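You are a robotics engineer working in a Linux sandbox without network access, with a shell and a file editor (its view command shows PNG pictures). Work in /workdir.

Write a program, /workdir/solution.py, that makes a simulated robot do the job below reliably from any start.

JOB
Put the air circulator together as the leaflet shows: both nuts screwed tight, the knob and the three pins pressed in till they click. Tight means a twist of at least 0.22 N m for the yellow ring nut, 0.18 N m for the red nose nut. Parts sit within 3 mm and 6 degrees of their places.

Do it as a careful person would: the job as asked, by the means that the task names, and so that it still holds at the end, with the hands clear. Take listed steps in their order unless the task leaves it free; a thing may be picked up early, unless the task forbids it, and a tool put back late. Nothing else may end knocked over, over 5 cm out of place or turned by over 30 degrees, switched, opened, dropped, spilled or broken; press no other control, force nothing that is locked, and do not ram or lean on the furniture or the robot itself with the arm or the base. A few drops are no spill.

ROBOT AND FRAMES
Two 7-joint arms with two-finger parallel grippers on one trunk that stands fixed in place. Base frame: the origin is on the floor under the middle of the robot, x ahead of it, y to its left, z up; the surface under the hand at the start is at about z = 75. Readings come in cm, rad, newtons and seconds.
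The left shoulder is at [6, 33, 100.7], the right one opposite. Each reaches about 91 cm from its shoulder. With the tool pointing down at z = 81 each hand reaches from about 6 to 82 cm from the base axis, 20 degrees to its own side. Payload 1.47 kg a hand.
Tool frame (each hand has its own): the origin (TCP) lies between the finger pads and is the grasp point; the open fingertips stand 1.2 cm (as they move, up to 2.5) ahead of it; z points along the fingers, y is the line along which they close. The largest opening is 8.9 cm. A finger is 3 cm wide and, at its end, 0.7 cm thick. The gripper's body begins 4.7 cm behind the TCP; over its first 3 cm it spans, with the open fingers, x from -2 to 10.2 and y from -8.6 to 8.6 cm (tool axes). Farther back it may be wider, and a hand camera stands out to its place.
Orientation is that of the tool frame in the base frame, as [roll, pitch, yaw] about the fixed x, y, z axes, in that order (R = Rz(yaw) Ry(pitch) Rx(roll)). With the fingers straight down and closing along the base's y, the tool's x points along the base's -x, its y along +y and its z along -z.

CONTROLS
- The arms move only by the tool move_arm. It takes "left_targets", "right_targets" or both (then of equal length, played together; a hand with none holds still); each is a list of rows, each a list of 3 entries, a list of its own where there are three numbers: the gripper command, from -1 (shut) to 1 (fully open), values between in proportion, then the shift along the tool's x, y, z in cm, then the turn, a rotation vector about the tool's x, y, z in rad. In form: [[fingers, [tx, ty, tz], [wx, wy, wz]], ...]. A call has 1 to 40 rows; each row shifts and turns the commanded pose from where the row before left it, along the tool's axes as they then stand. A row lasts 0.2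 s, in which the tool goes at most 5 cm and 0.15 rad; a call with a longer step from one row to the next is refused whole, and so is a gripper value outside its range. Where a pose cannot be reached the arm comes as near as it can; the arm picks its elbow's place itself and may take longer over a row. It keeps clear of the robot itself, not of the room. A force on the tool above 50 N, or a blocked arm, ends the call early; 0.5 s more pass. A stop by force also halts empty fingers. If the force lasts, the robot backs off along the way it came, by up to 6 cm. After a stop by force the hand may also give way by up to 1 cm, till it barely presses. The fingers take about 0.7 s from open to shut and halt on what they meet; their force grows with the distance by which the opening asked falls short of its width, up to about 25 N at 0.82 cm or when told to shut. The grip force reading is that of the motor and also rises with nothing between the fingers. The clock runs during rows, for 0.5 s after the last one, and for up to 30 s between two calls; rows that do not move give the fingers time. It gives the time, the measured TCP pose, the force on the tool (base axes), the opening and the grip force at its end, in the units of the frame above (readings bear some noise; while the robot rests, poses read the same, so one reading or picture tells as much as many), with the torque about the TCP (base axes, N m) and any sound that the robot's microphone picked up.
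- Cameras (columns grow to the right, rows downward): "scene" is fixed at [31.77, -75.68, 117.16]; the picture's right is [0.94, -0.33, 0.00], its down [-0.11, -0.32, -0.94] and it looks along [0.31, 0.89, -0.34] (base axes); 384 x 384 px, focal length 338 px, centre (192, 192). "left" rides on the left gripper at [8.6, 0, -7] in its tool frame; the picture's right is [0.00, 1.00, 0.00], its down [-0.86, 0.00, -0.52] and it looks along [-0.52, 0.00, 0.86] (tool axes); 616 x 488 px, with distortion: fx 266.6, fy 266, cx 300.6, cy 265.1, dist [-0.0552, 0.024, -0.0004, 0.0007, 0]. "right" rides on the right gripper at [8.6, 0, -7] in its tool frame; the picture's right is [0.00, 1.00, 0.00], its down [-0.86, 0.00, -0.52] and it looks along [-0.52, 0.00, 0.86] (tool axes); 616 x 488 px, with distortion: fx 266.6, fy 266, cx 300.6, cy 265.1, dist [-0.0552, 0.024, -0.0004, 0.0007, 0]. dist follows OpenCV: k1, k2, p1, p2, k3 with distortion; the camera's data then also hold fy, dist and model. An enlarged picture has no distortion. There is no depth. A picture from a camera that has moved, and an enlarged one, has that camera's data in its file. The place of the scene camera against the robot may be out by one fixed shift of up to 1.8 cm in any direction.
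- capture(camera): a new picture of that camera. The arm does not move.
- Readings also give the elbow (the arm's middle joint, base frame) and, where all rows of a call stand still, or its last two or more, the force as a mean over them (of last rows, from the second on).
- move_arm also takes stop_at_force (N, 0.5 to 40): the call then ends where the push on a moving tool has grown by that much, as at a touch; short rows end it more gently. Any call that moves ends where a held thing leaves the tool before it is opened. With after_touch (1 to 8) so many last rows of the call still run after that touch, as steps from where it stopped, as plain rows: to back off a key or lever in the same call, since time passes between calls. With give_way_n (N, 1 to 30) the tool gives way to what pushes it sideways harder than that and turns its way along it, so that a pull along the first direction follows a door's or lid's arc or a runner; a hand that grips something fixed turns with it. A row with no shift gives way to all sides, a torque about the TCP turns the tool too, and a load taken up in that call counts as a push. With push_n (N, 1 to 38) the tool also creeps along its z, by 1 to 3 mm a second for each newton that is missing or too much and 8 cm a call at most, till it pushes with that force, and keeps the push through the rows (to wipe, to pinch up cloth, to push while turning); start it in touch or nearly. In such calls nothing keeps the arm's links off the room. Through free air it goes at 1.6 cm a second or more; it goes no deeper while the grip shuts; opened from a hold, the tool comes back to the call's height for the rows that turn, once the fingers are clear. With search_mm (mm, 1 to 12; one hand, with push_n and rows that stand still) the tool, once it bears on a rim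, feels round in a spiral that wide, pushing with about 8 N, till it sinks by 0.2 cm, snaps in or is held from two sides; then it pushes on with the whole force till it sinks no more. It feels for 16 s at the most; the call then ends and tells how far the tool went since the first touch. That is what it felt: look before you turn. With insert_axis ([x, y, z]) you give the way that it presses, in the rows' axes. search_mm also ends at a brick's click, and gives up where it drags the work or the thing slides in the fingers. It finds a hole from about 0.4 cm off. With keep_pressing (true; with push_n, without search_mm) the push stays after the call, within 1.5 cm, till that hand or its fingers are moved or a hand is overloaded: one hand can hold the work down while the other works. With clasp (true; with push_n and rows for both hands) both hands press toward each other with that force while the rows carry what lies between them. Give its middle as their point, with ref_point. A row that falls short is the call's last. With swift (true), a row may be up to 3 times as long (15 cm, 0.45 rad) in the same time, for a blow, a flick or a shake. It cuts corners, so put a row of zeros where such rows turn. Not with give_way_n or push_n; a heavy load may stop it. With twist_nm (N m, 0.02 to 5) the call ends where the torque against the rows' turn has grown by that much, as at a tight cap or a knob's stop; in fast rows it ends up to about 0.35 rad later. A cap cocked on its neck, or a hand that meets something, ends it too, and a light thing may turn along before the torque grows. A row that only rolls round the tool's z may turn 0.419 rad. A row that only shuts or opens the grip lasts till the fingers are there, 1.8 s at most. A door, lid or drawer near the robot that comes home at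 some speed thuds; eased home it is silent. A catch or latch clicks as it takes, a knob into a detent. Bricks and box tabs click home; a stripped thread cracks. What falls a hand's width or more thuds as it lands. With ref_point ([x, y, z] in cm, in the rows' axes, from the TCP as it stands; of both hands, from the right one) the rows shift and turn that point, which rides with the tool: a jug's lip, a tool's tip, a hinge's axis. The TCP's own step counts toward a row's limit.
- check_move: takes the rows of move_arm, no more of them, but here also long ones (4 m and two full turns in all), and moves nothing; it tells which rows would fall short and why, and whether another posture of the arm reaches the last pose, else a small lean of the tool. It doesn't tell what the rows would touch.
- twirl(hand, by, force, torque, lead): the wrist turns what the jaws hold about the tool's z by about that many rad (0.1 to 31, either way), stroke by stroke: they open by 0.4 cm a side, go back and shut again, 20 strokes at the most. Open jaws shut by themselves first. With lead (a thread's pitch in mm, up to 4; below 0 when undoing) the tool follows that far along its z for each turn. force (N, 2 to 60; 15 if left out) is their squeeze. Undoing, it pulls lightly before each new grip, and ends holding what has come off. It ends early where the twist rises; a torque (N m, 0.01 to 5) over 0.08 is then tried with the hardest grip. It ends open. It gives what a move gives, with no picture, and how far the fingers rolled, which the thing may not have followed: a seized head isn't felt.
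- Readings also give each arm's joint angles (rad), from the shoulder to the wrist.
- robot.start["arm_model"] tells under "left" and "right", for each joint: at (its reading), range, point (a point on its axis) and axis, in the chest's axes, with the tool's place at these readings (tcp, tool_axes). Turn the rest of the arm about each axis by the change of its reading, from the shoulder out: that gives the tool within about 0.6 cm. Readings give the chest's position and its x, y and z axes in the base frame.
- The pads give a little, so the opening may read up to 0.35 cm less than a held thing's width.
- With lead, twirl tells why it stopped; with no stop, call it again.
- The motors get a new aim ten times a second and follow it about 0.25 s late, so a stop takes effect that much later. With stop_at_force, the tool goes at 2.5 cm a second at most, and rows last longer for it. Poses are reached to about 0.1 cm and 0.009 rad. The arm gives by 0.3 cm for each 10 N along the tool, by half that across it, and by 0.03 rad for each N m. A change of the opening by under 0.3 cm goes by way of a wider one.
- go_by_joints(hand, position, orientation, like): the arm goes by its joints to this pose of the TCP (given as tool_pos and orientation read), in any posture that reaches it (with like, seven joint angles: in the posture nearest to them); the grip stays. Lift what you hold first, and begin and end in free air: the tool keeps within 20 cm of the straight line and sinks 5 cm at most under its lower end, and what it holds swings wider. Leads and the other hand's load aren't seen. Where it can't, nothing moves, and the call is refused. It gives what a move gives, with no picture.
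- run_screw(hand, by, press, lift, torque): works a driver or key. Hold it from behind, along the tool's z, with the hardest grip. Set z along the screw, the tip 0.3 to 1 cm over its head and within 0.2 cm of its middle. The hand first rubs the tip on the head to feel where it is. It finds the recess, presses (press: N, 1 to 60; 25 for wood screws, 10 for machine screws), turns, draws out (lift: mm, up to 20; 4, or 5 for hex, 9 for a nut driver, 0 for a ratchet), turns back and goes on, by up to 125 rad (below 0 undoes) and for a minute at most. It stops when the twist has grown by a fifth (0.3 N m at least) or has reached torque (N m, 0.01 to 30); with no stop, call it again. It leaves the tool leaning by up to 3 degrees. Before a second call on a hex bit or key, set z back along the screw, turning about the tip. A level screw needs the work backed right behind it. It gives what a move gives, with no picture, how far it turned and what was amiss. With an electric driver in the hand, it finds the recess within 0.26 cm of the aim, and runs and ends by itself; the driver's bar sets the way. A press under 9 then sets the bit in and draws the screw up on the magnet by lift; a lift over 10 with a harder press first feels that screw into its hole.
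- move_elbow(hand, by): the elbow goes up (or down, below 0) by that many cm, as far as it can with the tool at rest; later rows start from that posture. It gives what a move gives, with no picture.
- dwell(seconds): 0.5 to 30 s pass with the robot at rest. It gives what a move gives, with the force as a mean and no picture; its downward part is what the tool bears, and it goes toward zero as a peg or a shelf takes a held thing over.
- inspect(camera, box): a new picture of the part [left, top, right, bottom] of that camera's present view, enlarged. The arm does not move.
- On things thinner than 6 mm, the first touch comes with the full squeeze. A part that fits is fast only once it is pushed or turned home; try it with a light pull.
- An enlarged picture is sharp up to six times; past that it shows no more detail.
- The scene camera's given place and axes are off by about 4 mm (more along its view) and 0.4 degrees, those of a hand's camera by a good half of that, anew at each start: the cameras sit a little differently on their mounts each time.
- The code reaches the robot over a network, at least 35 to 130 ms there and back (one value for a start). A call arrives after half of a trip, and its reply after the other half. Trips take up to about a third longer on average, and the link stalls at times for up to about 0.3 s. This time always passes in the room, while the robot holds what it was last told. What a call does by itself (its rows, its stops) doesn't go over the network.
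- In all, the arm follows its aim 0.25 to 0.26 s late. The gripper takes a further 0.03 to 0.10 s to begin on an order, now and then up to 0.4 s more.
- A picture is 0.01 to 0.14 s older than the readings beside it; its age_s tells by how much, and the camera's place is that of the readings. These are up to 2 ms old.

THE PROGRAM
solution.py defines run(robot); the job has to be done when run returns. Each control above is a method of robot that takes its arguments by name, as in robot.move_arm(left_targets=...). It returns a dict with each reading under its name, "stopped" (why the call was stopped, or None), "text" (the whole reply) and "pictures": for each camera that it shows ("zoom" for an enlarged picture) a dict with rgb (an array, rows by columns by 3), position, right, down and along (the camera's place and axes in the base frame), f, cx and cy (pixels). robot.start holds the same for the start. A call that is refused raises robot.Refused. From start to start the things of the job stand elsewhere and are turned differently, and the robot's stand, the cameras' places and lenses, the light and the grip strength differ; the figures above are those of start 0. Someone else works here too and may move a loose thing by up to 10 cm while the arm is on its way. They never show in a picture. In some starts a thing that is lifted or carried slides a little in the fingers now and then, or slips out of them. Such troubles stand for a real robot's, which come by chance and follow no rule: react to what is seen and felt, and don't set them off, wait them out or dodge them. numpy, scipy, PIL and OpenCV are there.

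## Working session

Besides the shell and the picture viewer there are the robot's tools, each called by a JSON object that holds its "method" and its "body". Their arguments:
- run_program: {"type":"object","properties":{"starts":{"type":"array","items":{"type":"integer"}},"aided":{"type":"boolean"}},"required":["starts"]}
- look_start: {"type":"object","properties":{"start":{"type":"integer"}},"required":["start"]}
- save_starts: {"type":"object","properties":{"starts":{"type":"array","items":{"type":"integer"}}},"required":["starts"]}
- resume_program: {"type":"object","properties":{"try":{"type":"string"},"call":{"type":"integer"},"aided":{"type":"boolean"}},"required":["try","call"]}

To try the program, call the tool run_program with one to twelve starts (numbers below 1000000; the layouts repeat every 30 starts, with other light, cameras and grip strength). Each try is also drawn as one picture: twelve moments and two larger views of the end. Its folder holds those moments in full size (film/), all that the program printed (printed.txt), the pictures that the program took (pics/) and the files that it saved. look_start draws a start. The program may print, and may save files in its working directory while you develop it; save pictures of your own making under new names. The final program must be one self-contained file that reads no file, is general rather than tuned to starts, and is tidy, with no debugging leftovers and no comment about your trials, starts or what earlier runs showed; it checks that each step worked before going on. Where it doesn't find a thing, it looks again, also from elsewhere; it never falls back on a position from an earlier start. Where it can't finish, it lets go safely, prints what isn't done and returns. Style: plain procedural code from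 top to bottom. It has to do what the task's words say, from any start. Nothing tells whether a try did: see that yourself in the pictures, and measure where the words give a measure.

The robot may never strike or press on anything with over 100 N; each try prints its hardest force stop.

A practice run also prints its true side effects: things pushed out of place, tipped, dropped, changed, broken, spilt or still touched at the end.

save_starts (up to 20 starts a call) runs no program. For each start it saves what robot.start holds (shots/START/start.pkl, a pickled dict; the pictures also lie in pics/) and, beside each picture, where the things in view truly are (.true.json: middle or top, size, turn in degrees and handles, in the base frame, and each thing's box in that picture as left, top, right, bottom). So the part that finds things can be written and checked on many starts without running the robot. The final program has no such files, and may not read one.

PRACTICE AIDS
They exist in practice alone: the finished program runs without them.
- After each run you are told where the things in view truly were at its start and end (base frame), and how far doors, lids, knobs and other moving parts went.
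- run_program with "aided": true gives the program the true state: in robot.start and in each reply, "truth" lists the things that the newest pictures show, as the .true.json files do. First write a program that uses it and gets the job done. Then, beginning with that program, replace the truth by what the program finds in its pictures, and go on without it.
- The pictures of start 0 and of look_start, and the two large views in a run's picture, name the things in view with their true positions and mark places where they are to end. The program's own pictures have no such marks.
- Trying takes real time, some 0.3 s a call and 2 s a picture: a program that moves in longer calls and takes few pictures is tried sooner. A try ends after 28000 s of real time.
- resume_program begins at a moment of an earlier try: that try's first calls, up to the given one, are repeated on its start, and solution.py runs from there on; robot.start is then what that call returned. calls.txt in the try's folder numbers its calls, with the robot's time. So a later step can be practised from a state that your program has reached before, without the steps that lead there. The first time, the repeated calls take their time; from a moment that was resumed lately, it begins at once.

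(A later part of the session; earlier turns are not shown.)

```bash
cd /workdir; grep -n "=====" runs/029_start35/log.txt | cut -c1-80; echo; W=200 dev/sm 029_start35 | tail -70
```

```text
17:  18   31.6 ===== knob 0
53:  46   91.8 ===== knob ok L+0 
67:  56  111.4 ===== rear guard 0
147: 111  235.9 ===== rear  ok L+0 x2
148: 111  235.9 ===== ring nut 0
207: 159  471.1 ===== ring  ok L+15 
208: 159  471.1 ===== impeller 0
250: 193  548.6 ===== impel ok L+15 
251: 193  548.6 ===== nose nut 0
304: 236  785.4 ===== nose  ok L+15 
305: 236  785.4 ===== front guard 0
345: 265  856.4 ===== front ok R+30 
346: 265  856.4 ===== pin 0
385: 296  925.4 ===== pin ok L+0 
386: 296  925.4 ===== pin 1
462: 355 1059.4 ===== pin ok L+30 x2
463: 355 1059.4 ===== pin 2
670: 463 1337.5 ===== pin FAILED L+30 x28

 391 1148.3 fit#83 fit_round_part pin score 0.59 [73.02 0.3 74.84] tilt 5.4 yaw 1.6 | err [-0.03 -0.29 -1.06] 180
 391 1148.3 fit#85 right_way_round pin score 0.70 [73.09 0.5 78.42] tilt 177.5 yaw 1.7 | err [-0.02 -0.26 2.52] 180
 391 1148.3 plan pin NONE
 391 1148.3 > move_aside pin [73.07 0.42 78.5]
 391 1148.3 plan pin NONE
 391 1148.3 < move_aside None
 399 1168.4 fit#86 fit_round_part pin score 0.41 [72.78 0.21 75.82] tilt 8.2 yaw -0.0 | err [-0.47 -0.61 -0.08] 180
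 399 1168.4 fit#87 fit_round_part pin score 0.59 [72.96 0.46 74.81] tilt 4.7 yaw 0.9 | err [-0.06 -0.18 -1.09] 180
 399 1168.4 fit#89 right_way_round pin score 0.67 [73.17 0.65 78.35] tilt 176.0 yaw 1.0 | err [0.01 -0.11 2.45] 180
 399 1168.4 plan pin NONE
 399 1168.4 > move_aside pin [73.09 0.56 78.5]
 399 1168.4 plan pin NONE
 399 1168.4 < move_aside None
 407 1187.5 fit#90 fit_round_part pin score 0.41 [72.87 0.21 75.76] tilt 8.0 yaw -0.4 | err [-0.34 -0.63 -0.14] 180
 407 1187.5 fit#91 fit_round_part pin score 0.62 [72.97 0.4 74.88] tilt 5.3 yaw 1.6 | err [-0.05 -0.2 -1.02] 180
 407 1187.5 fit#93 right_way_round pin score 0.65 [73.12 0.6 78.38] tilt 176.2 yaw 1.6 | err [-0.03 -0.17 2.48] 180
 407 1187.5 plan pin NONE
 407 1187.5 > move_aside pin [73.05 0.5 78.5]
 407 1187.5 plan pin NONE
 407 1187.5 < move_aside None
 415 1211.3 fit#94 fit_round_part pin score 0.39 [72.95 0.09 75.86] tilt 8.5 yaw -0.3 | err [-0.24 -0.78 -0.04] 180
 415 1211.3 fit#95 fit_round_part pin score 0.60 [73.11 0.34 74.77] tilt 6.1 yaw 0.0 | err [0. -0.22 -1.13] 180
 415 1211.3 fit#97 right_way_round pin score 0.66 [73.14 0.6 78.31] tilt 176.2 yaw -0.1 | err [0.01 -0.18 2.41] 180
 415 1211.3 plan pin NONE
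 415 1211.3 > move_aside pin [73.1 0.49 78.5]
 415 1211.3 plan pin NONE
 415 1211.3 < move_aside None
 423 1233.7 fit#98 fit_round_part pin score 0.41 [73.08 0.17 75.72] tilt 8.2 yaw -0.2 | err [-0.08 -0.71 -0.18] 180
 423 1233.7 fit#99 fit_round_part pin score 0.62 [73.13 0.34 74.89] tilt 6.1 yaw 60.7 | err [0.04 -0.22 -1.01] 180
 423 1233.7 fit#101 right_way_round pin score 0.61 [73.13 0.66 78.42] tilt 174.7 yaw 60.8 | err [0.03 -0.16 2.52] 180
 423 1233.7 plan pin NONE
 423 1233.7 > move_aside pin [73.13 0.49 78.5]
 423 1233.7 plan pin NONE
 423 1233.7 < move_aside None
 431 1253.3 fit#102 fit_round_part pin score 0.40 [72.86 0.13 75.89] tilt 8.5 yaw -0.2 | err [-0.37 -0.72 -0.01] 180
 431 1253.3 fit#103 fit_round_part pin score 0.62 [72.95 0.34 74.84] tilt 5.9 yaw -0.1 | err [-0.09 -0.24 -1.06] 180
 431 1253.3 fit#105 right_way_round pin score 0.66 [73.15 0.61 78.38] tilt 175.6 yaw -0.1 | err [-0.01 -0.17 2.48] 180
 431 1253.3 plan pin NONE
 431 1253.3 > move_aside pin [73.07 0.5 78.5]
 431 1253.3 plan pin NONE
 431 1253.3 < move_aside None
 439 1272.8 fit#106 fit_round_part pin score 0.09 [71.64 -1.09 75.79] tilt 3.0 yaw -0.0 | err [-1.52 -1.8 -0.11] 180
 439 1272.8 fit#107 fit_round_part pin score 0.61 [73.19 0.4 74.83] tilt 6.7 yaw 61.0 | err [0.07 -0.15 -1.07] 180
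 439 1272.8 fit#109 right_way_round pin score 0.59 [73.13 0.7 78.37] tilt 175.1 yaw 61.0 | err [0.04 -0.11 2.47] 180
 439 1272.8 plan pin NONE
 439 1272.8 > move_aside pin [73.14 0.56 78.5]
 439 1272.8 plan pin NONE
 439 1272.8 < move_aside None
 447 1295.0 fit#110 fit_round_part pin score 0.39 [72.94 0.1 75.85] tilt 8.7 yaw -0.3 | err [-0.23 -0.78 -0.05] 180
 447 1295.0 fit#111 fit_round_part pin score 0.58 [73.15 0.31 74.74] tilt 7.3 yaw 119.4 | err [0.02 -0.22 -1.16] 180
 447 1295.0 fit#113 right_way_round pin score 0.64 [73.15 0.6 78.31] tilt 176.3 yaw 119.2 | err [0.02 -0.18 2.41] 180
 447 1295.0 plan pin NONE
 447 1295.0 > move_aside pin [73.12 0.49 78.5]
 447 1295.0 plan pin NONE
 447 1295.0 < move_aside None
 455 1317.5 fit#114 fit_round_part pin score 0.41 [72.86 0.2 75.63] tilt 6.2 yaw -0.2 | err [-0.33 -0.61 -0.27] 180
 455 1317.5 fit#115 fit_round_part pin score 0.62 [72.98 0.39 74.79] tilt 6.1 yaw -0.3 | err [-0.04 -0.2 -1.11] 180
 455 1317.5 fit#117 right_way_round pin score 0.67 [73.19 0.66 78.33] tilt 175.7 yaw -0.2 | err [0.03 -0.12 2.43] 180
 455 1317.5 plan pin NONE
 455 1317.5 > move_aside pin [73.11 0.55 78.5]
 455 1317.5 plan pin NONE
 455 1317.5 < move_aside None
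 463 1337.5 fit#118 fit_round_part pin score 0.43 [72.78 0.3 75.58] tilt 5.9 yaw 0.1 | err [-0.42 -0.47 -0.32] 180
 463 1337.5 fit#119 fit_round_part pin score 0.61 [72.96 0.49 74.82] tilt 5.0 yaw 59.5 | err [-0.07 -0.13 -1.08] 180
 463 1337.5 fit#121 right_way_round pin score 0.70 [73.15 0.69 78.36] tilt 176.2 yaw 59.4 | err [-0.01 -0.07 2.46] 180
 463 1337.5 plan pin NONE
 463 1337.5 > move_aside pin [73.07 0.61 78.5]
 463 1337.5 plan pin NONE
 463 1337.5 < move_aside None
 463 1337.5 ===== pin FAILED L+30 x28
```

```bash
cd /workdir; W=220 dev/sm 029_start39; for s in 44 45 46; do echo == $s; grep -n "HOOK\|plan pin\|find_part\|set_down" runs/029_start$s/log.txt | head -14 | cut -c1-200; done
```

```text
 45 80.0 move_ l 5 push=24 sear=4 [49.44 15.85 81.02] F [0.2 0.9 0.5] w 2.7 STOP5: SANK the left went: [-0.09, 0.09, -0.9] heard: snap
 86 161.4 fit#18 <genexpr> ring nut foot score 0.37 [52.06 54.12 77.2] tilt 179.7 yaw 0.0
 139 410.6 move_ l 5 push=8 sear=4 [61.51 15.75 91.29] F [-0.4 -0.5 0.6] w 3.73 STOP5: SANK the left went: [-0.14, 0.03, 0.0]
 154 436.1 plan nose nut L+22 grip [0.09 -0.05 3.48] roll 0.1>0.0 stretch 57>44
 159 450.3 move_ l 8 stop=5 [48.25 -26.12 79.81] F [-0.7 0.4 0.9] w 4.73 STOP8: TOUCH
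 161 453.5 < pick_up None
 169 469.3 plan nose nut R+22 grip [-0.07 -0.13 3.48] roll 0.6>0.1 stretch 28>59
 173 475.9 move_ r 1 [47.68 -26.03 79.48] F [0.3 -0.4 -0.7] w 2.85 STOP1: the force on the tool passed its limit at 50 N (the readings are from after the stop)
 202 671.4 ===== nose ok R+22 x2
 209 685.5 plan front guard R+22 grip [0.04 -0.15 6.87] roll -0.5>0.1 stretch 44>60
 254 780.7 move_ l 5 push=18 sear=4 [56.3 25.43 92.73] F [-0.3 0. 0.5] w 1.58 STOP5: SANK the left went: [-0.01, 0.01, -0.58] heard: snap
 270 813.3 plan pin L+15 grip [0.12 -0.43 4.43] roll 0.0>0.3 stretch 54>57
 286 847.6 move_ l 5 push=18 sear=4 [72.03 15.6 93.12] F [1.9 -0.1 -0.3] w 1.59 STOP5: SANK the left went: [-0.11, -0.05, -0.46] heard: snap
 318 900.0 move_ r 5 push=18 sear=4 [56.06 6.12 92.67] F [0.6 -1. 1.2] w 1.61 STOP5: SANK the right went: [-0.07, -0.12, -0.55] heard: snap
== 44
17:  18   31.4 > find_part pin [66.11 11.07 75.9 ] 0
23:  25   48.3 < find_part [47.76  6.93 75.9 ]
24:  25   48.3   plan pin R+55 grip [-1.76 -0.47  3.03] roll -0.2>1.5 stretch 34>50 lean 55>35 goal tilt 90
35:  33   66.3 > set_down right pin [-1.44 -0.    3.19] [51.  -3.  77.1]
42:  39   76.0 < set_down None
43:  39   76.0 > find_part pin [66.11 11.07 75.9 ] 0
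51:  48   92.7 < find_part [51.05 -3.32 75.9 ]
52:  48   92.7   plan pin NONE
53:  48   92.7 > find_part pin [66.11 11.07 75.9 ] 0
60:  56  111.3 < find_part [50.96 -3.02 75.9 ]
61:  56  111.3   plan pin NONE
62:  56  111.3 HOOK DONE 0.0
67:  60  119.9 > find_part knob [53.94 11.09 77.9 ] 0
72:  66  132.7 < find_part [ 51.57 -34.73  75.  ]
== 45
17:  18   32.2 > find_part pin [66.96  6.04 75.9 ] 0
23:  25   46.6 < find_part [49.49  4.14 75.9 ]
24:  25   46.6   plan pin R+55 grip [ 1.58 -0.91  3.03] roll -0.7>1.6 stretch 36>49 lean 55>35 goal tilt 90
35:  33   65.2 > set_down right pin [-1.4   0.    3.12] [55.25 -8.   77.1 ]
42:  39   75.4 < set_down None
43:  39   75.4 > find_part pin [66.96  6.04 75.9 ] 0
50:  47   91.7 < find_part [55.41 -8.07 75.9 ]
51:  47   91.7   plan pin NONE
52:  47   91.7 > find_part pin [66.96  6.04 75.9 ] 0
59:  55  112.7 < find_part [55.31 -7.77 75.9 ]
60:  55  112.7   plan pin NONE
61:  55  112.7 HOOK DONE 0.0
66:  59  121.3 > find_part knob [54.79  6.12 77.9 ] 0
71:  65  131.9 < find_part [47.44 -2.58 75.9 ]
== 46
17:  18   33.3 > find_part pin [66.3 -8.2 75.9] 0
24:  26   53.3 < find_part [ 45.4  -37.45  75.9 ]
25:  26   53.3   plan pin R-35 grip [-1.69  0.    3.29] roll 0.6>-0.7 stretch 47>31 lean 35>55 goal tilt 90
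34:  32   65.9 > set_down right pin [0.45 0.   3.67] [47.75 -1.25 77.1 ]
41:  38   80.4 < set_down None
42:  38   80.4 > find_part pin [66.3 -8.2 75.9] 0
52:  47   97.5 < find_part [47.59 -1.28 76.69]
53:  47   97.5   plan pin NONE
54:  47   97.5 > find_part pin [66.3 -8.2 75.9] 0
61:  55  118.6 < find_part [ 46.9  -25.21  75.9 ]
62:  55  118.6   plan pin NONE
63:  55  118.6 HOOK DONE 0.0
68:  59  127.7 > find_part knob [54.13 -8.33 77.9 ] 0
73:  65  140.5 < find_part [ 44.49 -47.99  75.9 ]
```

```bash
cd /workdir; W=220 dev/lg 029_start39 146 176 | cut -c1-230
```

```text
 147 423.3 fit#27 track_fan rear guard score 0.63 [61.68 15.7 84.9] moved [-0.05 -0.02 -0.] tilt 0.1 yaw -0.6 | err [-0.17 -0.15 -0.] yaw 240 tilt 0
 147 423.3 < look_at_fan ..
 147 423.3 fit#28 inspect_seat impeller score 0.60 [61.66 15.78 87.09] moved [0. 0.06 -0.01] tilt 1.0 yaw -0.5 | err [0.13 -0.02 -0.01] yaw -11 tilt 0
 147 423.3 < inspect_seat ([61.66 15.78 87.09], True)
 147 423.3 ===== impel ok L+0 
 147 423.3 ===== nose nut 0
 147 423.3 > find_part nose nut [61.66 15.71 90.8] 0
 148 427.4 move_ l 15 [35.88 42.03 108.25] F [-0.1 0. -0.3] w 8.9 J-0.0,-1.0,-0.5,2.6,0.2,1.0,-1.1 
 150 427.4 chart fro:64/-21=0.83,83/24=0.30 nos:48/-26=0.95 pin:62/-4=0.86,46/-18=0.82,44/-25=0.72
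 151 431.6 move_ r 14 [44.69 -33.94 85.2] F [0.7 0.5 -0.2] w 8.87 J1.0,-0.2,-1.3,2.6,0.9,0.8,-2.2 
 153 436.1 move_ r 19 [47.38 -26.07 88.61] F [-0.1 -0.4 -0.1] w 8.87 J0.6,-0.1,-0.4,2.4,-0.0,0.8,0.0 
 154 436.1 fit#29 fit_round_part nose nut score 0.79 [48.19 -26.28 75.85] moved [0.14 -0.27 -0.05] tilt 0.8 yaw 0.0 | err [-0.1 -0.08 -0.05] yaw 213 tilt 0
 154 436.1 < find_part [48.2 -26.28 75.9]
 154 436.1 plan nose nut L+22 grip [0.09 -0.05 3.48] roll 0.1>0.0 stretch 57>44 
 154 436.1 > pick_up left nose nut [48.2 -26.28 75.9] [0.09 -0.05 3.48]
 155 440.5 move_ r 18 [36. -41.97 108.05] F [1. 0.9 -0.6] w 8.87 J0.3,-1.3,-0.8,2.7,-0.2,1.0,-0.7 
 156 446.9 move_ l 27 [48.55 -26.49 82.7] F [0.3 -0.6 0.1] w 4.73 J0.7,0.8,0.4,1.4,-0.5,0.6,0.4 
 157 446.9 fit#30 pick_up nose nut score 0.70 [48.2 -26.16 75.91] moved [-0. 0.12 0.01] tilt 0.1 yaw -20.1 | err [-0.1 0.04 0.01] yaw 213 tilt 0
 158 447.9 move_ l 1 stop=5 [48.32 -26.12 82.95] F [-1.3 -0.6 -0.8] w 4.73 J0.7,0.8,0.4,1.4,-0.5,0.6,0.4 
 159 450.3 move_ l 8 stop=5 [48.25 -26.12 79.81] F [-0.7 0.4 0.9] w 4.73 J0.7,0.9,0.3,1.4,-0.5,0.5,0.4 STOP8: TOUCH
 160 451.1 move_ l 1 [48.25 -26.12 79.81] F [-0.7 -0.4 0.6] w 4.73 J0.7,0.9,0.3,1.4,-0.5,0.5,0.4 
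 161 453.5 move_ l 9 stop=12 [48.27 -26.05 83.3] F [-0.1 -0.4 0.9] w 4.73 J0.7,0.8,0.4,1.4,-0.5,0.6,0.4 
 161 453.5 < pick_up None
 161 453.5 > find_part nose nut [61.66 15.71 90.8] 1
 162 459.5 move_ l 27 [35.7 41.94 107.91] F [0. 0.2 -0.1] w 4.73 J-0.0,-1.1,-0.5,2.7,0.2,1.0,-1.1 
 163 460.7 move_ l 1 [35.78 41.86 107.89] F [0.1 0.6 -0.2] w 8.82 J-0.0,-1.1,-0.5,2.7,0.2,1.0,-1.1 
 165 460.7 chart fro:64/-21=0.82,81/16=0.31,84/36=0.26 nos:48/-26=0.88 pin:62/-4=0.93,46/-18=0.89,44/-25=0.75,44/-23=0.19
 166 464.8 move_ r 14 [44.73 -33.6 85.08] F [0.5 0.2 -0.1] w 8.87 J1.1,-1.0,-1.6,2.6,-0.4,0.6,-1.3 
 168 469.3 move_ r 19 [47.43 -26.3 88.74] F [-0.3 0. -0.3] w 8.87 J1.2,-0.1,-1.0,2.4,-0.1,0.8,0.1 
 169 469.3 fit#31 fit_round_part nose nut score 0.79 [48.22 -26.26 75.83] moved [0.15 -0.33 -0.07] tilt 0.6 yaw 0.0 | err [-0.07 -0.07 -0.07] yaw 213 tilt 0
 169 469.3 < find_part [48.22 -26.27 75.9]
 169 469.3 plan nose nut R+22 grip [-0.07 -0.13 3.48] roll 0.6>0.1 stretch 28>59 
 169 469.3 > pick_up right nose nut [48.22 -26.27 75.9] [-0.07 -0.13 3.48]
 170 472.6 move_ r 10 [48.1 -26.38 82.89] F [0.3 0. 0.] w 4.64 J1.6,-0.3,-1.5,2.7,-0.1,0.2,-0.6 
 171 472.6 fit#32 pick_up nose nut score 0.77 [48.23 -26.32 75.89] moved [0. -0.05 -0.01] tilt 0.1 yaw -18.7 | err [-0.07 -0.12 -0.01] yaw 213 tilt 0
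 172 474.9 move_ r 8 stop=5 [48.12 -26.39 79.37] F [0. -0.4 0.3] w 4.64 J2.0,-0.3,-2.0,2.7,-0.1,0.1,-0.6 
 173 475.9 move_ r 1 [47.68 -26.03 79.48] F [0.3 -0.4 -0.7] w 2.85 J1.9,-0.3,-1.9,2.7,-0.1,0.1,-0.6 STOP1: the force on the tool passed its limit at 50 N (the readings are from after the stop)
 174 477.3 move_ r 4 stop=9 [47.64 -25.85 80.94] F [0.1 0.9 -0.2] w 2.85 J1.8,-0.3,-1.7,2.7,-0.1,0.1,-0.6 
 174 477.3 < pick_up [-1.13 -0. 3.39]
 174 477.3 > insert right nose nut [-1.13 -0. 3.39] [61.66 15.71 90.8]
 175 482.4 move_ r 19 [61.46 15.58 96.57] F [-0.1 -0.1 0.] w 2.85 J1.2,0.8,-0.8,1.2,0.7,1.0,-0.4 
 176 482.4 fit#33 measure_in_hand nose nut score 0.84 [61.63 15.69 93.01] moved [-0.01 -0.04 0.01] tilt 1.1 yaw -135.6 | err [-0.07 -0.1 0.01] yaw 214 tilt 1
```

```bash
cd /workdir; W=220 dev/lg 029_start44 24 50 | cut -c1-200;  W=220 dev/lg 029_start35 355 384 | cut -c1-200
```

```text
 24 48.3 move_ l 19 [46.95 7.62 89.29] F [0.2 -0.3 0.6] w 8.86 J-1.4,-0.4,1.9,2.1,0.4,1.0,-0.1 
 25 48.3 fit#2 fit_round_part pin score 0.86 [47.75 6.93 76.22] moved [-0.09 -0.29 0.32] tilt 0.2 yaw -0.0 | err [0.16 -0.17 0.32] yaw 103 tilt 0
 25 48.3 < find_part [47.76 6.93 75.9]
 25 48.3 plan pin R+55 grip [-1.76 -0.47 3.03] roll -0.2>1.5 stretch 34>50 lean 55>35 goal tilt 90
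 25 48.3 > pick_up right pin [47.76 6.93 75.9] [-1.76 -0.47 3.03]
 26 54.1 move_ l 20 [35.98 41.98 107.81] F [0. 0. 0.5] w 8.86 J-0.5,-0.9,-0.3,2.6,0.6,1.2,-1.4 
 27 59.7 move_ r 22 [46.42 5.91 82.41] F [1.1 0.3 -1.2] w 3.36 J1.1,0.6,-0.1,2.4,0.5,-0.8,-0.0 
 28 59.7 fit#3 pick_up pin score 0.80 [47.59 7.01 75.92] moved [-0.17 0.08 0.02] tilt 0.1 yaw 15.6 | err [-0.01 -0.09 0.02] yaw 103 tilt 0
 29 60.9 move_ r 1 stop=5 [45.94 5.97 82.4] F [0.9 0. 0.] w 3.36 J1.1,0.5,-0.1,2.4,0.4,-0.8,-0.0 
 30 62.9 move_ r 7 stop=5 [45.87 6.21 78.99] F [0.1 0.1 0.9] w 3.36 J1.0,0.7,-0.1,2.4,0.4,-0.9,0.0 
 31 63.7 move_ r 1 stop=5 [46.05 6.06 78.9] F [-0.2 -0.4 0.1] w 3.36 J1.0,0.7,-0.1,2.4,0.4,-0.9,0.0 
 32 64.9 move_ r 1 [46.05 6.11 78.91] F [-0.2 -0.6 -0.3] w 1.62 J1.0,0.7,-0.1,2.4,0.4,-0.9,0.0 
 33 66.3 move_ r 4 stop=9 [45.98 6.12 80.43] F [-1.2 -0.6 -1.3] w 1.62 J1.0,0.6,-0.1,2.4,0.4,-0.8,0.0 
 33 66.3 < pick_up [-1.44 -0. 3.19]
 33 66.3 > set_down right pin [-1.44 -0. 3.19] [51. -3. 77.1]
 34 68.3 move_ r 7 [49.51 -3.86 83.33] F [-0.3 0.3 0.7] w 1.62 J0.8,0.5,-0.1,2.6,0.1,-0.9,0.1 
 35 68.3 fit#4 measure_in_hand pin score 0.86 [51.06 -3.03 80.3] moved [0.02 -0.09 -0.02] tilt 1.1 yaw -149.1 | err [-0.01 -0.03 -0.] yaw 103 tilt 1
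 36 70.3 move_ r 6 stop=5 [49.3 -3.98 80.6] F [-0.7 0. 0.1] w 1.62 J0.8,0.6,-0.2,2.6,0.1,-1.0,0.1 
 37 72.1 move_ r 5 stop=2 [49.34 -3.99 78.87] F [0.8 -0.1 0.5] w 1.62 J0.8,0.6,-0.1,2.6,0.1,-1.0,0.1 STOP5: TOUCH
 38 73.1 move_ r 1 [49.34 -3.99 78.87] F [-0.1 0.5 0.7] w 3.36 J0.8,0.6,-0.1,2.6,0.1,-1.0,0.1 
 39 76.0 move_ r 11 stop=12 [49.24 -3.98 82.93] F [0.2 0.1 1.] w 3.36 J0.8,0.5,-0.2,2.6,0.1,-0.9,0.1 
 39 76.0 < set_down None
 39 76.0 > find_part pin [66.11 11.07 75.9] 0
 40 80.3 move_ r 19 [36.14 -42.11 107.89] F [0.3 -0.5 -0.3] w 3.36 J0.5,-1.4,-0.8,2.6,-0.4,1.1,-0.6 
 41 82.0 go_by r 0 [36.01 -41.96 107.97] F [-0.3 0.9 0.7] w 3.36 J-0.1,-1.0,-0.5,2.7,0.3,1.0,-1.1 
 42 83.2 move_ r 1 [36. -41.96 107.97] F [0.4 -0.8 -0.8] w 8.86 J-0.1,-1.0,-0.5,2.7,0.3,1.0,-1.1 
 44 83.2 chart imp:55/29=1.11 rea:70/41=0.88,75/-26=0.16 fro:71/-19=0.84,84/17=0.30 rin:51/42=0.95 nos:57/-11=0.94 kno:52/-34=0.78 pin:55/-30=0.90,51/-3=0.83,63/-2=0.79,55/-31=0.25
 45 88.4 move_ r 18 [45.6 -9.31 85.01] F [-0.2 -0.5 -0.2] w 8.86 J1.4,0.0,-0.9,2.5,2.1,0.2,-2.3 
 47 92.7 move_ r 18 [49.86 -2.93 88.44] F [-0.8 0.4 0.4] w 8.86 J1.4,0.5,-1.0,1.9,0.5,1.0,0.5 
 48 92.7 fit#5 fit_round_part pin score 0.83 [51.06 -3.33 76.22] moved [0.14 -0.17 0.35] tilt 0.6 yaw 0.0 | err [0.16 -0.22 0.32] yaw 102 tilt 0
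 48 92.7 < find_part [51.05 -3.32 75.9]
 48 92.7 plan pin NONE
 48 92.7 > find_part pin [66.11 11.07 75.9] 0
 49 99.6 move_ r 24 [35.83 -42.08 107.97] F [0.2 -0.2 -1.1] w 8.86 J0.8,-1.7,-0.8,2.6,-0.8,1.3,-0.2 
 50 101.6 go_by r 0 [35.96 -41.94 108.02] F [0.1 2. 0.2] w 8.86 J-0.1,-1.0,-0.5,2.7,0.3,1.0,-1.1 
 355 1059.4 fit#64 track_fan front guard score 0.65 [70.12 11.07 89.12] moved [-0.02 0. 0.02] tilt 0.0 yaw 0.2 | err [-0.03 0.02 0.02] yaw 120 tilt 0
 355 1059.4 < look_at_fan ..
 355 1059.4 fit#65 inspect_seat pin score 0.77 [80.1 11.04 88.72] moved [-0.09 -0.06 0.04] tilt 3.1 yaw 0.0 | err [0.07 -0.05 0.02] yaw 222 tilt 2
 355 1059.4 < inspect_seat ([80.1 11.04 88.72], True)
 355 1059.4 ===== pin ok L+30 x2
 355 1059.4 ===== pin 2
 355 1059.4 > find_part pin [65.12 2.33 88.68] 0
 356 1063.8 move_ l 16 [35.78 41.9 107.78] F [0. 0. 0.3] w 8.88 J-0.3,-0.9,-0.4,2.6,0.5,1.1,-1.3 
 358 1063.8 chart pin:72/-1=0.34
 359 1069.7 move_ r 22 [70.64 -5.02 88.22] F [0.1 -0.9 -0.7] w 8.86 J0.4,0.8,-0.1,1.3,0.4,1.0,-1.1 
 361 1072.3 move_ r 9 [66.79 -8.8 84.07] F [0.7 0.5 -0.2] w 8.86 J0.0,0.6,0.3,1.9,1.6,0.4,-2.2 
 362 1072.3 fit#66 fit_round_part pin score 0.39 [72.86 0.19 75.76] moved [0.81 1.27 -0.14] tilt 7.8 yaw -0.2 | err [-0.35 -0.64 -0.14] yaw 209 tilt 180
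 362 1072.3 fit#67 fit_round_part pin score 0.61 [72.96 0.38 74.81] moved [0.91 1.47 -1.09] tilt 5.6 yaw -0.2 | err [-0.07 -0.21 -1.09] yaw 209 tilt 180
 362 1072.3 fit#68 <genexpr> pin foot score 0.89 [73.12 0.54 78.42] moved [-0.03 -0.13 0.12] tilt 174.5 yaw -0.2 
 362 1072.3 fit#69 right_way_round pin score 0.68 [73.15 0.64 78.33] moved [0. -0.02 0.02] tilt 175.7 yaw -0.1 | err [0. -0.14 2.43] yaw 209 tilt 180
 362 1072.3 < find_part [73.08 0.53 78.5]
 362 1072.3 plan pin NONE
 362 1072.3 > move_aside pin [73.08 0.53 78.5]
 362 1072.3 plan pin NONE
 362 1072.3 < move_aside None
 362 1072.3 > find_part pin [65.12 2.33 88.68] 1
 363 1081.7 move_ r 21 [35.86 -41.76 107.84] F [0.5 -0.1 0.1] w 8.86 J-0.5,-0.9,-0.2,2.6,0.7,1.2,-1.5 
 365 1081.7 chart pin:72/-1=0.41
 366 1087.5 move_ r 22 [70.54 -4.97 88.34] F [-0.1 -0.4 -0.9] w 8.86 J0.1,0.8,0.4,1.3,-0.1,0.9,-0.8 
 368 1090.2 move_ r 9 [66.6 -8.92 84.17] F [0.4 -0.2 -0.5] w 8.86 J-0.6,0.9,1.0,2.0,0.3,-0.1,-1.3 
 369 1090.2 fit#70 fit_round_part pin score 0.41 [72.88 0.2 75.59] moved [0.94 1.37 -0.31] tilt 5.9 yaw -0.1 | err [-0.31 -0.6 -0.31] yaw 209 tilt 180
 369 1090.2 fit#71 fit_round_part pin score 0.60 [72.99 0.29 74.76] moved [1.04 1.46 -1.14] tilt 6.5 yaw 0.0 | err [-0.06 -0.27 -1.14] yaw 209 tilt 180
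 369 1090.2 fit#72 <genexpr> pin foot score 0.89 [73.09 0.48 78.38] moved [-0.05 -0.19 0.14] tilt 174.1 yaw 0.0 
 369 1090.2 fit#73 right_way_round pin score 0.66 [73.16 0.61 78.31] moved [0.03 -0.06 0.07] tilt 175.8 yaw 0.0 | err [0.01 -0.17 2.41] yaw 209 tilt 180
 369 1090.2 < find_part [73.09 0.5 78.5]
 369 1090.2 plan pin NONE
 369 1090.2 > move_aside pin [73.09 0.5 78.5]
 369 1090.2 plan pin NONE
 369 1090.2 < move_aside None
 369 1090.2 > find_part pin [65.12 2.33 88.68] 2
 370 1099.3 move_ r 20 [36.13 -42.17 107.95] F [0.4 -0.1 -1.4] w 8.86 J-2.8,1.3,2.4,2.7,-0.2,1.0,-0.8 
 371 1104.6 go_by r 0 [35.96 -42.01 108.02] F [-0.4 0.6 -0.3] w 8.86 J-0.1,-1.0,-0.5,2.7,0.3,1.0,-1.1 
 373 1104.6 chart pin:72/-1=0.38
 374 1110.6 move_ r 22 [70.79 -5.4 88.23] F [0.4 -0.4 0.2] w 8.86 J0.4,0.8,-0.2,1.3,0.4,1.0,-1.1 
 376 1113.2 move_ r 9 [66.59 -8.56 84.14] F [0.6 0.1 -0.1] w 8.86 J0.0,0.6,0.3,1.9,1.6,0.3,-2.2 
 377 1113.2 fit#74 fit_round_part pin score 0.41 [72.87 0.21 75.68] moved [0.93 1.33 -0.22] tilt 7.2 yaw -0.1 | err [-0.34 -0.61 -0.22] yaw 209 tilt 180
 377 1113.2 fit#75 fit_round_part pin score 0.63 [72.96 0.36 74.82] moved [1.03 1.48 -1.08] tilt 5.5 yaw -0.1 | err [-0.08 -0.23 -1.08] yaw 209 tilt 180
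 377 1113.2 fit#76 <genexpr> pin foot score 0.86 [73.12 0.54 78.45] moved [0. -0.13 0.14] tilt 174.7 yaw -0.1 
 377 1113.2 fit#77 right_way_round pin score 0.69 [73.15 0.63 78.35] moved [0.03 -0.04 0.04] tilt 176.0 yaw -0.1 | err [-0. -0.15 2.45] yaw 209 tilt 180
 377 1113.2 < find_part [73.08 0.52 78.5]
 377 1113.2 plan pin NONE
 377 1113.2 > move_aside pin [73.08 0.52 78.5]
 377 1113.2 plan pin NONE
 377 1113.2 < move_aside None
 377 1113.2 > find_part pin [65.12 2.33 88.68] 3
 378 1122.5 move_ r 21 [36.05 -42.04 107.99] F [-0.5 0. 0.1] w 8.86 J-0.5,-0.9,-0.2,2.6,0.7,1.2,-1.5 
 380 1122.5 chart pin:72/-1=0.48
 381 1128.0 move_ r 20 [66.54 -8.87 83.81] F [-0.2 0.6 -0.1] w 8.86 J0.0,0.6,0.3,1.9,1.6,0.4,-2.2 
 383 1130.6 move_ r 9 [70.31 -5.17 88.47] F [0.5 0.3 0.2] w 8.86 J0.4,0.7,-0.1,1.3,0.4,1.0,-1.0 
 384 1130.6 fit#78 fit_round_part pin score 0.40 [72.86 0.15 75.79] moved [1.03 1.38 -0.11] tilt 8.3 yaw -0.3 | err [-0.37 -0.7 -0.11] yaw 209 tilt 180
 384 1130.6 fit#79 fit_round_part pin score 0.61 [72.96 0.41 74.8] moved [1.14 1.64 -1.1] tilt 4.2 yaw -0.1 | err [-0.08 -0.22 -1.1] yaw 209 tilt 180
 384 1130.6 fit#80 <genexpr> pin foot score 0.88 [73.09 0.5 78.42] moved [-0.03 -0.11 0.11] tilt 176.7 yaw -0.1 
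 384 1130.6 fit#81 right_way_round pin score 0.70 [73.13 0.6 78.33] moved [0.01 -0. 0.02] tilt 176.1 yaw -0.0 | err [-0.02 -0.17 2.43] yaw 209 tilt 180
 384 1130.6 < find_part [73.06 0.51 78.5]
 384 1130.6 plan pin NONE
 384 1130.6 > move_aside pin [73.06 0.51 78.5]
 384 1130.6 plan pin NONE
 384 1130.6 < move_aside None
 384 1130.6 > find_part pin [65.12 2.33 88.68] 4
```

```bash
cd /workdir; for r in runs/02[2679]_*; do grep -n "left the tool" $r/log.txt | while read l; do n=${l%%:*}; echo "$(basename $r) $(echo $l | grep -o '\[[^]]*\]' | head -1) | $(head -$n $r/log.txt | grep '> insert\|> set_down' | tail -1 | cut -c13-100) | $(tail -n +$n $r/log.txt | grep 'fit_round_part\|fit_guard' | head -1 | grep -o 'score.*' | sed 's/moved.*| err//')"; done; done | tr -s ' ' | cut -c1-220; W=200 dev/lg 029_start35 296 335 | grep -v "move_ . [0-9]* \[" | cut -c1-200
```

```text
022_start14 [54.41 10.8 84.02] | > set_down left knob [-0.49 0. 3.18] [51.25 -2. 75.9 ] | 
026_start10 [47.61 38.23 85.11] | > insert left ring nut [0.06 0. 2.55] [61.66 -0.55 85.9 ] | 
026_start10 [50.43 1.13 98.52] | > set_down left pin [-0.73 0. 3.77] [ 46. -13.5 75.9] | 
026_start15 [56.09 25.92 94. ] | > insert left ring nut [-0.03 0. 2.54] [67.05 6.04 85.9 ] | 
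026_start9 [ 51.92 -14.71 89.89] | > insert right nose nut [-1.16 -0. 3.3 ] [61.66 15.73 90.8 ] | 
026_start9 [54.65 2.82 98.23] | > insert right pin [0.92 0. 4.08] [56.67 7.04 88.68] | 
026_start9 [52.57 0.33 88.93] | > insert right pin [0.6 0. 3.82] [56.65 7.05 88.68] | 
027_start10 [49.57 15.72 96.07] | > insert left impeller [-0.03 0. 4.13] [61.56 -0.48 87.1 ] | score 0.91 [46.72 19.2 76.02] [-0.01 -0.22 0.12] yaw -82 tilt 0
027_start10 [ 57.99 -15.15 99.37] | > insert right pin [-1.57 0. 4.17] [71.62 -0.68 88.68] | score 0.88 [ 43.71 -16.93 76.17] [ 0.11 -0.11 0.27] yaw 175 tilt 0
027_start14 [60.32 1.46 97.65] | > insert right pin [0.8 0. 4.16] [60.81 2.41 88.68] | score 0.56 [61.88 -4.61 74.83] [ 0.03 -0.04 -1.07] yaw 176 tilt 180
027_start14 [59.81 0.92 98.06] | > insert right pin [ 0.95 -0. 4.13] [60.86 2.38 88.68] | score 0.61 [54.08 -3.46 74.77] [-0.01 -0.04 -1.13] yaw 86 tilt 180
027_start31 [59.73 17.84 97.22] | > insert left impeller [0.03 0. 4.14] [67.08 6.01 87.1 ] | score 0.90 [56.23 23.88 75.9 ] [0.27 0.01 0. ] yaw 10 tilt 0
027_start31 [ 67.71 -9.65 101.04] | > insert right front guard [-2.77 0. 6.36] [67.1 5.96 89.1 ] | score 0.45 [67.07 5.93 88.37] [-0.95 26.52 12.47] yaw 5 tilt 0
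027_start33 [57.07 16.96 97.01] | > insert left impeller [-1.36 -0. 4.38] [65.68 1.27 87.1 ] | score 0.82 [55.39 19.8 75.99] [0.14 0.09 0.09] yaw 8 tilt 0
027_start33 [ 75.36 -28.57 97.75] | > insert right front guard [-1.95 0. 6.52] [65.68 1.33 89.1 ] | score 0.44 [65.7 1.27 88.37] [-11.45 37.06 12.47] yaw -16 tilt 0
027_start33 [ 60.38 -10.8 98.23] | > insert right pin [ 0.96 -0. 4.11] [60.74 -7.47 88.68] | score 0.32 [ 61.47 -18.67 75.04] [ 0.13 0.6 -0.66] yaw 269 tilt 90
029_start14 [ 70.19 -14.57 98.82] | > insert right front guard [-2.65 0. 6.42] [66. 10.98 89.1 ] | score 0.43 [65.98 10.96 88.37] [-4.71 30.25 12.47] yaw 0 tilt 0
029_start35 [66.24 33.86 97.24] | > insert left rear guard [-0.03 -8.82 5.85] [69.98 11.12 84.9 ] | score 0.12 [70.02 11.05 84.84] [ -3.97 -29.76 8.94] yaw 0 tilt 0
029_start35 [76.97 6.77 99.69] | > insert left pin [-1.96 -0. 4.04] [80.21 11.13 88.68] | score 0.83 [ 57.8 -31.33 76.08] [0.02 0.07 0.18] yaw 154 tilt 0
029_start37 [59.63 18.06 97.48] | > insert left impeller [-0.01 0. 4.2 ] [66.5 6.86 87.1 ] | score 0.85 [56.05 24.04 75.86] [ 0.09 -0.11 -0.04] yaw -2 tilt 0
029_start38 [62.22 26.46 97.52] | > insert left impeller [-1.45 -0. 4.27] [69.68 10.96 87.1 ] | score 0.88 [60.6 30.34 75.92] [ 0.16 -0.05 0.02] yaw 8 tilt 0
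029_start43 [ 72.92 -27.45 96.48] | > insert right front guard [-2.8 0. 6.36] [66.64 4.52 89.1 ] | score 0.44 [66.67 4.63 88.37] [-7.09 39.19 12.47] yaw 61 tilt 0
029_start43 [ 61.63 -3.88 101.15] | > insert left pin [-1.78 0. 4.18] [76.81 4.57 88.68] | score 0.34 [ 52.69 -10.92 74.68] [ 0. -0.41 -1.12] yaw -72 tilt 90
 296 925.4 fit#55 track_fan front guard score 0.69 [70.14 11.08 89.11] moved [-0.02 -0.03 0.01] tilt 0.0 yaw 0.3 | err [-0.01 0.03 0.01] yaw 120 tilt 0
 296 925.4 < look_at_fan ..
 296 925.4 fit#56 inspect_seat pin score 0.82 [65.06 19.74 88.78] moved [0.04 0.02 0.1] tilt 1.9 yaw 0.0 | err [0.02 -0.08 0.18] yaw -33 tilt 0
 296 925.4 < inspect_seat ([65.06 19.74 88.78], True)
 296 925.4 ===== pin ok L+0 
 296 925.4 ===== pin 1
 296 925.4 > find_part pin [80.21 11.13 88.68] 0
 298 934.3 go_by l 0 [36.05 42. 108.] F [0.7 0.1 0.] w 8.83 J-0.1,-1.0,-0.5,2.7,0.3,1.0,-1.1 
 300 934.3 chart pin:52/-31=0.88,58/-32=0.83,52/-33=0.35,59/-34=0.31
 304 943.4 fit#57 fit_round_part pin score 0.86 [51.8 -31.29 76.09] moved [0.04 -0.05 0.19] tilt 1.3 yaw -0.0 | err [0.11 -0.16 0.19] yaw 219 tilt 0
 304 943.4 < find_part [51.81 -31.25 75.9]
 304 943.4 plan pin L+30 grip [0.22 0.22 4.54] roll -0.1>0.3 stretch 60>60 
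 304 943.4 > pick_up left pin [51.81 -31.25 75.9] [0.22 0.22 4.54]
 306 952.1 go_by r 0 [35.97 -42.02 108.] F [-0.5 -0.8 0.8] w 8.86 J-0.1,-1.0,-0.5,2.7,0.3,1.0,-1.1 
 308 959.4 fit#58 pick_up pin score 0.57 [51.83 -31.12 75.9] moved [0.01 0.13 0.] tilt 0.1 yaw 74.5 | err [0.13 -0.02 0.] yaw 219 tilt 0
 309 960.6 move_ l 1 stop=5 [51.76 -30.74 83.97] F [0.1 0.4 0.6] w 3.39 J0.8,0.9,0.2,1.2,-0.1,0.5,-0.1 
 310 962.8 move_ l 8 stop=5 [51.7 -30.86 80.37] F [0.2 -0.5 -0.3] w 3.39 J0.8,1.0,0.2,1.2,-0.2,0.4,-0.0 
 312 965.3 move_ l 4 stop=9 [51.7 -31. 81.81] F [0.3 0.9 -0.6] w 1.61 J0.8,1.0,0.2,1.2,-0.2,0.4,-0.0 
 312 965.3 < pick_up [-1.96 -0. 4.04]
 312 965.3 > insert left pin [-1.96 -0. 4.04] [80.21 11.13 88.68]
 313 969.8 < insert False
 313 969.8 > set_down left pin [-1.96 -0. 4.04] [56.5 -3. 75.9]
 315 974.0 move_ l 11 stop=12 [76.9 6.65 103.69] F [-0.2 1.1 -0.1] w 3.39 J0.5,0.7,-0.1,1.1,-0.1,0.9,0.3 
 315 974.0 < set_down None
 315 974.0 > inspect_seat pin 1 False
 315 974.0 > look_at_fan [80.21 11.13 90.53]
 321 987.0 fit#59 track_fan front guard score 0.70 [70.14 11.08 89.11] moved [-0. 0.01 0.01] tilt 0.0 yaw 0.3 | err [-0.01 0.03 0.01] yaw 120 tilt 0
 321 987.0 < look_at_fan ..
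 321 987.0 fit#60 inspect_seat pin score 0.25 [80.13 11.03 87.87] moved [-0.08 -0.09 -0.81] tilt 2.0 yaw -0.0 | err [7.01 10.3 11.97] yaw 209 tilt 180
 321 987.0 < inspect_seat (None, False)
 321 987.0 > find_part pin [80.21 11.12 88.68] 1
 323 996.1 go_by l 0 [36.04 42.01 108.09] F [0.4 0. 0.7] w 8.87 J-0.1,-1.0,-0.5,2.6,0.3,1.0,-1.1 
 325 996.1 chart pin:58/-32=0.86,72/-1=0.41,58/-34=0.32
 329 1005.0 fit#61 fit_round_part pin score 0.83 [57.8 -31.33 76.08] moved [-0.09 0.37 0.18] tilt 0.6 yaw -0.0 | err [0.02 0.07 0.18] yaw 154 tilt 0
 329 1005.0 < find_part [57.82 -31.33 75.9]
 329 1005.0 plan pin L+30 grip [0. 0.31 4.54] roll -0.3>0.3 stretch 64>60 
 329 1005.0 > pick_up left pin [57.82 -31.33 75.9] [0. 0.31 4.54]
 331 1013.0 go_by r 0 [35.94 -42.04 107.95] F [0.1 0.4 0.9] w 8.86 J-0.1,-1.0,-0.5,2.7,0.3,1.0,-1.1 
 333 1020.0 fit#62 pick_up pin score 0.60 [57.91 -31.39 75.9] moved [0.09 -0.07 0.] tilt 0.1 yaw 24.1 | err [0.11 0.01 0.] yaw 154 tilt 0
 334 1022.5 move_ l 8 stop=5 [57.79 -31.08 80.34] F [-0.4 0.4 -0.1] w 3.34 J0.8,1.2,0.1,0.8,0.1,0.6,-0.4 
```

```bash
cd /workdir; python3 dev/fits.py 029_start39 29 30 32; cat /tmp/t4.py 2>/dev/null | head -40; ls /tmp/*.py
```

```text
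import sys; sys.path.insert(0,'/workdir/dev')
from fits import *
w=pickle.load(open('/workdir/runs/%s'%sys.argv[1],'rb')); world.update(w); world['loose']=[]; world['tried']=[]
ear=3-len(world['to do'])
seat=m.seat_of('pin',ear); print(seat[0], m.free_spot('pin')[0])
for xy in (m.free_spot('pin')[0][:2],(46,-20),(55,25),(65,-25)):
  for tl in (90,93):
    o=''
    for az in range(0,360,30):
        R=m.yawed(np.radians(az))@m.turn([0,np.radians(tl),0]); world['tried']=[]
        pose=np.r_[xy,76.72]-1.85*R[:,2],R
        r=m.plan_move('pin',pose,[seat],*m.fitting_grips('pin'))
        o+=' %4s'%('-' if not r else r[0][0].upper()+'%+.0f'%np.degrees(np.arctan2(r[1][1][2,0],-r[1][1][2,2])))
    print(xy,tl,o)
/tmp/areas.py
/tmp/c.py
/tmp/cal.py
/tmp/cal2.py
/tmp/cal3.py
/tmp/cal4.py
/tmp/d.py
/tmp/e.py
/tmp/g.py
/tmp/hook1.py
/tmp/l.py
/tmp/p.py
/tmp/pm.py
/tmp/st.py
/tmp/t.py
/tmp/t1.py
/tmp/t2.py
/tmp/t3.py
/tmp/t4.py
/tmp/v.py
```

View /tmp/a.png

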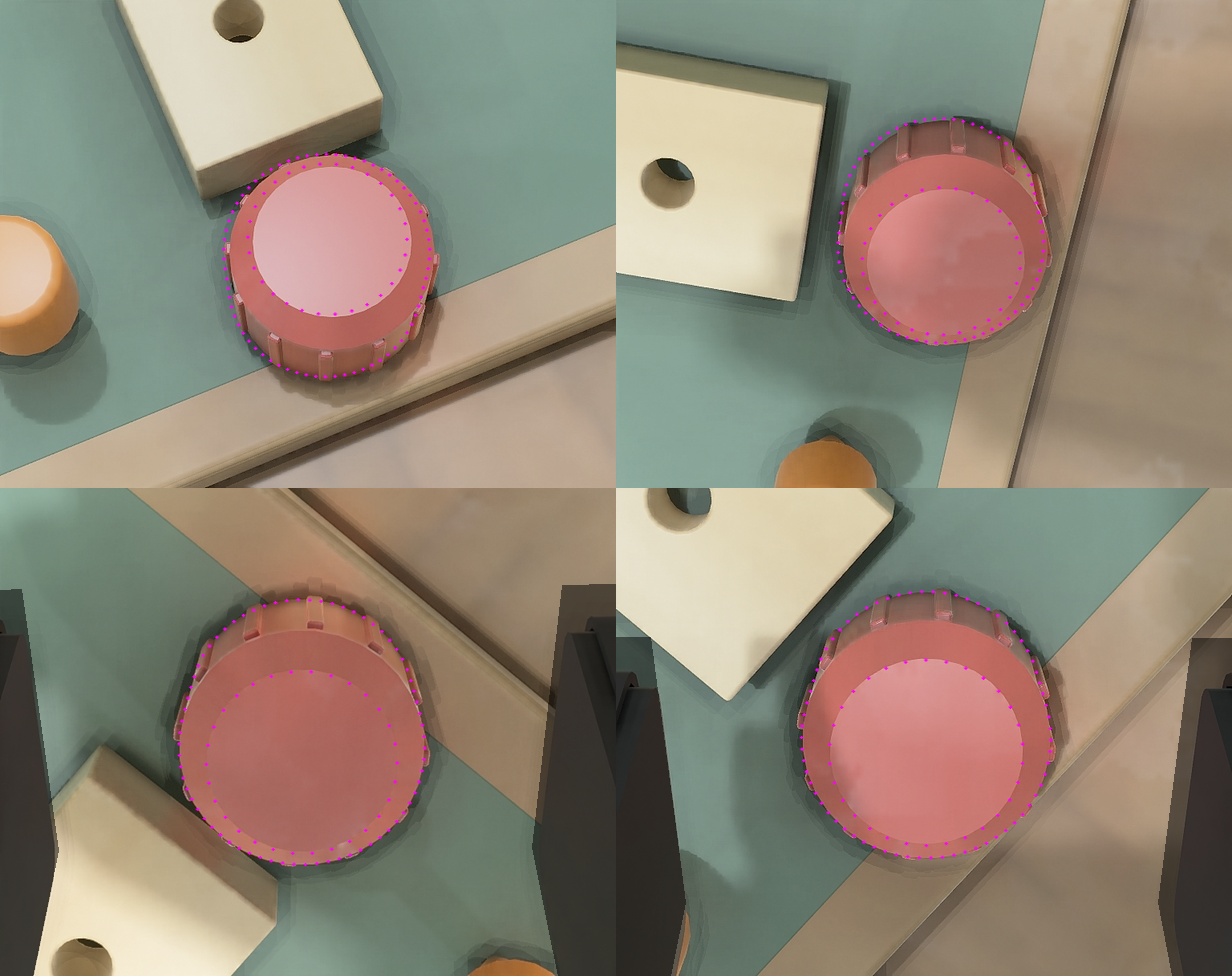

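```bash
cd /workdir; cat /tmp/areas.py; cat dev/fits.py | head -30; ls runs/029_start39/pics | head -20
```

```text
import pickle,sys,glob,numpy as np,cv2
ims=[]
for run in sys.argv[1:]:
    f=sorted(glob.glob(f'runs/{run}/world_*.pkl'),key=lambda s:int(s.split('_')[-1][:-4]))[0]
    w=pickle.load(open(f,'rb'))
    im=np.zeros(w['mat'].shape+(3,),np.uint8)+60
    im[w['zone']]=(90,90,90)
    im[w['mat']>0]=(60,140,60)
    im[w['areas'][2][0]==0]=(80,160,200)
    im[w['areas'][3][0]==0]=(255,255,255)
    for n,p in w['loose']:
        r={'rear guard':11.3,'front guard':11.3,'impeller':7.6}.get(n,1.5)
        cv2.circle(im,(int((p[1]+80)*4),int((p[0]-25)*4)),int(r*4),(0,0,255),1)
    p=w['base'][0]; cv2.circle(im,(int((p[1]+80)*4),int((p[0]-25)*4)),40,(0,0,0),2)
    im=im[::-1,::-1].copy(); cv2.putText(im,run,(5,15),0,0.5,(0,255,255))
    ims.append(cv2.resize(im,None,fx=.6,fy=.6,interpolation=cv2.INTER_AREA))
while len(ims)%4: ims.append(0*ims[0])
cv2.imwrite('/tmp/a.png',np.vstack([np.hstack(ims[i:i+4]) for i in range(0,len(ims),4)]))
import sys; sys.path.insert(0,'/workdir/dev')
from offline import *
import glob
def unpack(v):
    rgb=cv2.imdecode(v['png'],1); return dict(v,rgb=rgb,tones=m.tones(rgb),hidden=cv2.imdecode(v['hidden'],0))
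def get(path):
    f=pickle.load(open(path,'rb')); f['views']=[unpack(v) for v in f['views']]; f['path']=path; return f
def fitfile(run,n): return get('/workdir/runs/%s/fits/%03d.pkl'%(run,int(n)))
def allfits(pattern,name=None,who=None):
    for p in sorted(glob.glob('/workdir/runs/%s/fits/*.pkl'%pattern)):
        f=pickle.load(open(p,'rb'))
        if (name is None or f['name']==name) and (who is None or f['who']==who): yield get(p)
def crop(v,name,pose,im,margin=1.25,size=488):
    u=m.project(v,m.outline(m.MODELS[name],pose,dict(v,hidden=v['hidden']*0))[:,:3])
    if len(u)==0: return im
    c=(u.max(0)+u.min(0))/2; r=max((u.max(0)-u.min(0)).max()/2*margin,30)
    s=size/2/r; return cv2.warpAffine(im,np.array([[s,0,size/2-s*c[0]],[0,s,size/2-s*c[1]]]),(size,size),flags=cv2.INTER_CUBIC)
if __name__=='__main__':
    ims=[]; a=sys.argv[1:]; zoom=a[0]=='-z'; a=a[zoom:]
    for x in a:
        if not x.isdigit(): run=x; continue
        f=fitfile(run,x)
        for v in f['views']:
            im=draw(v,f['name'],f['result'][0]); ims.append(crop(v,f['name'],f['result'][0],im,2) if zoom else im)
    n=len(ims); cols=2 if n<=4 else 3 if n<=9 else 4
    show(ims,'/tmp/a.png',cols,min(1,1300/cols/ims[0].shape[1]))
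000_left.json
000_left.png
000_right.json
000_right.png
000_scene.json
000_scene.png
005_left.json
005_left.png
007_left.json
007_left.png
010_left.json
010_left.png
012_right.json
012_right.png
014_right.json
014_right.png
017_right.json
017_right.png
020_zoom.json
020_zoom.png
```

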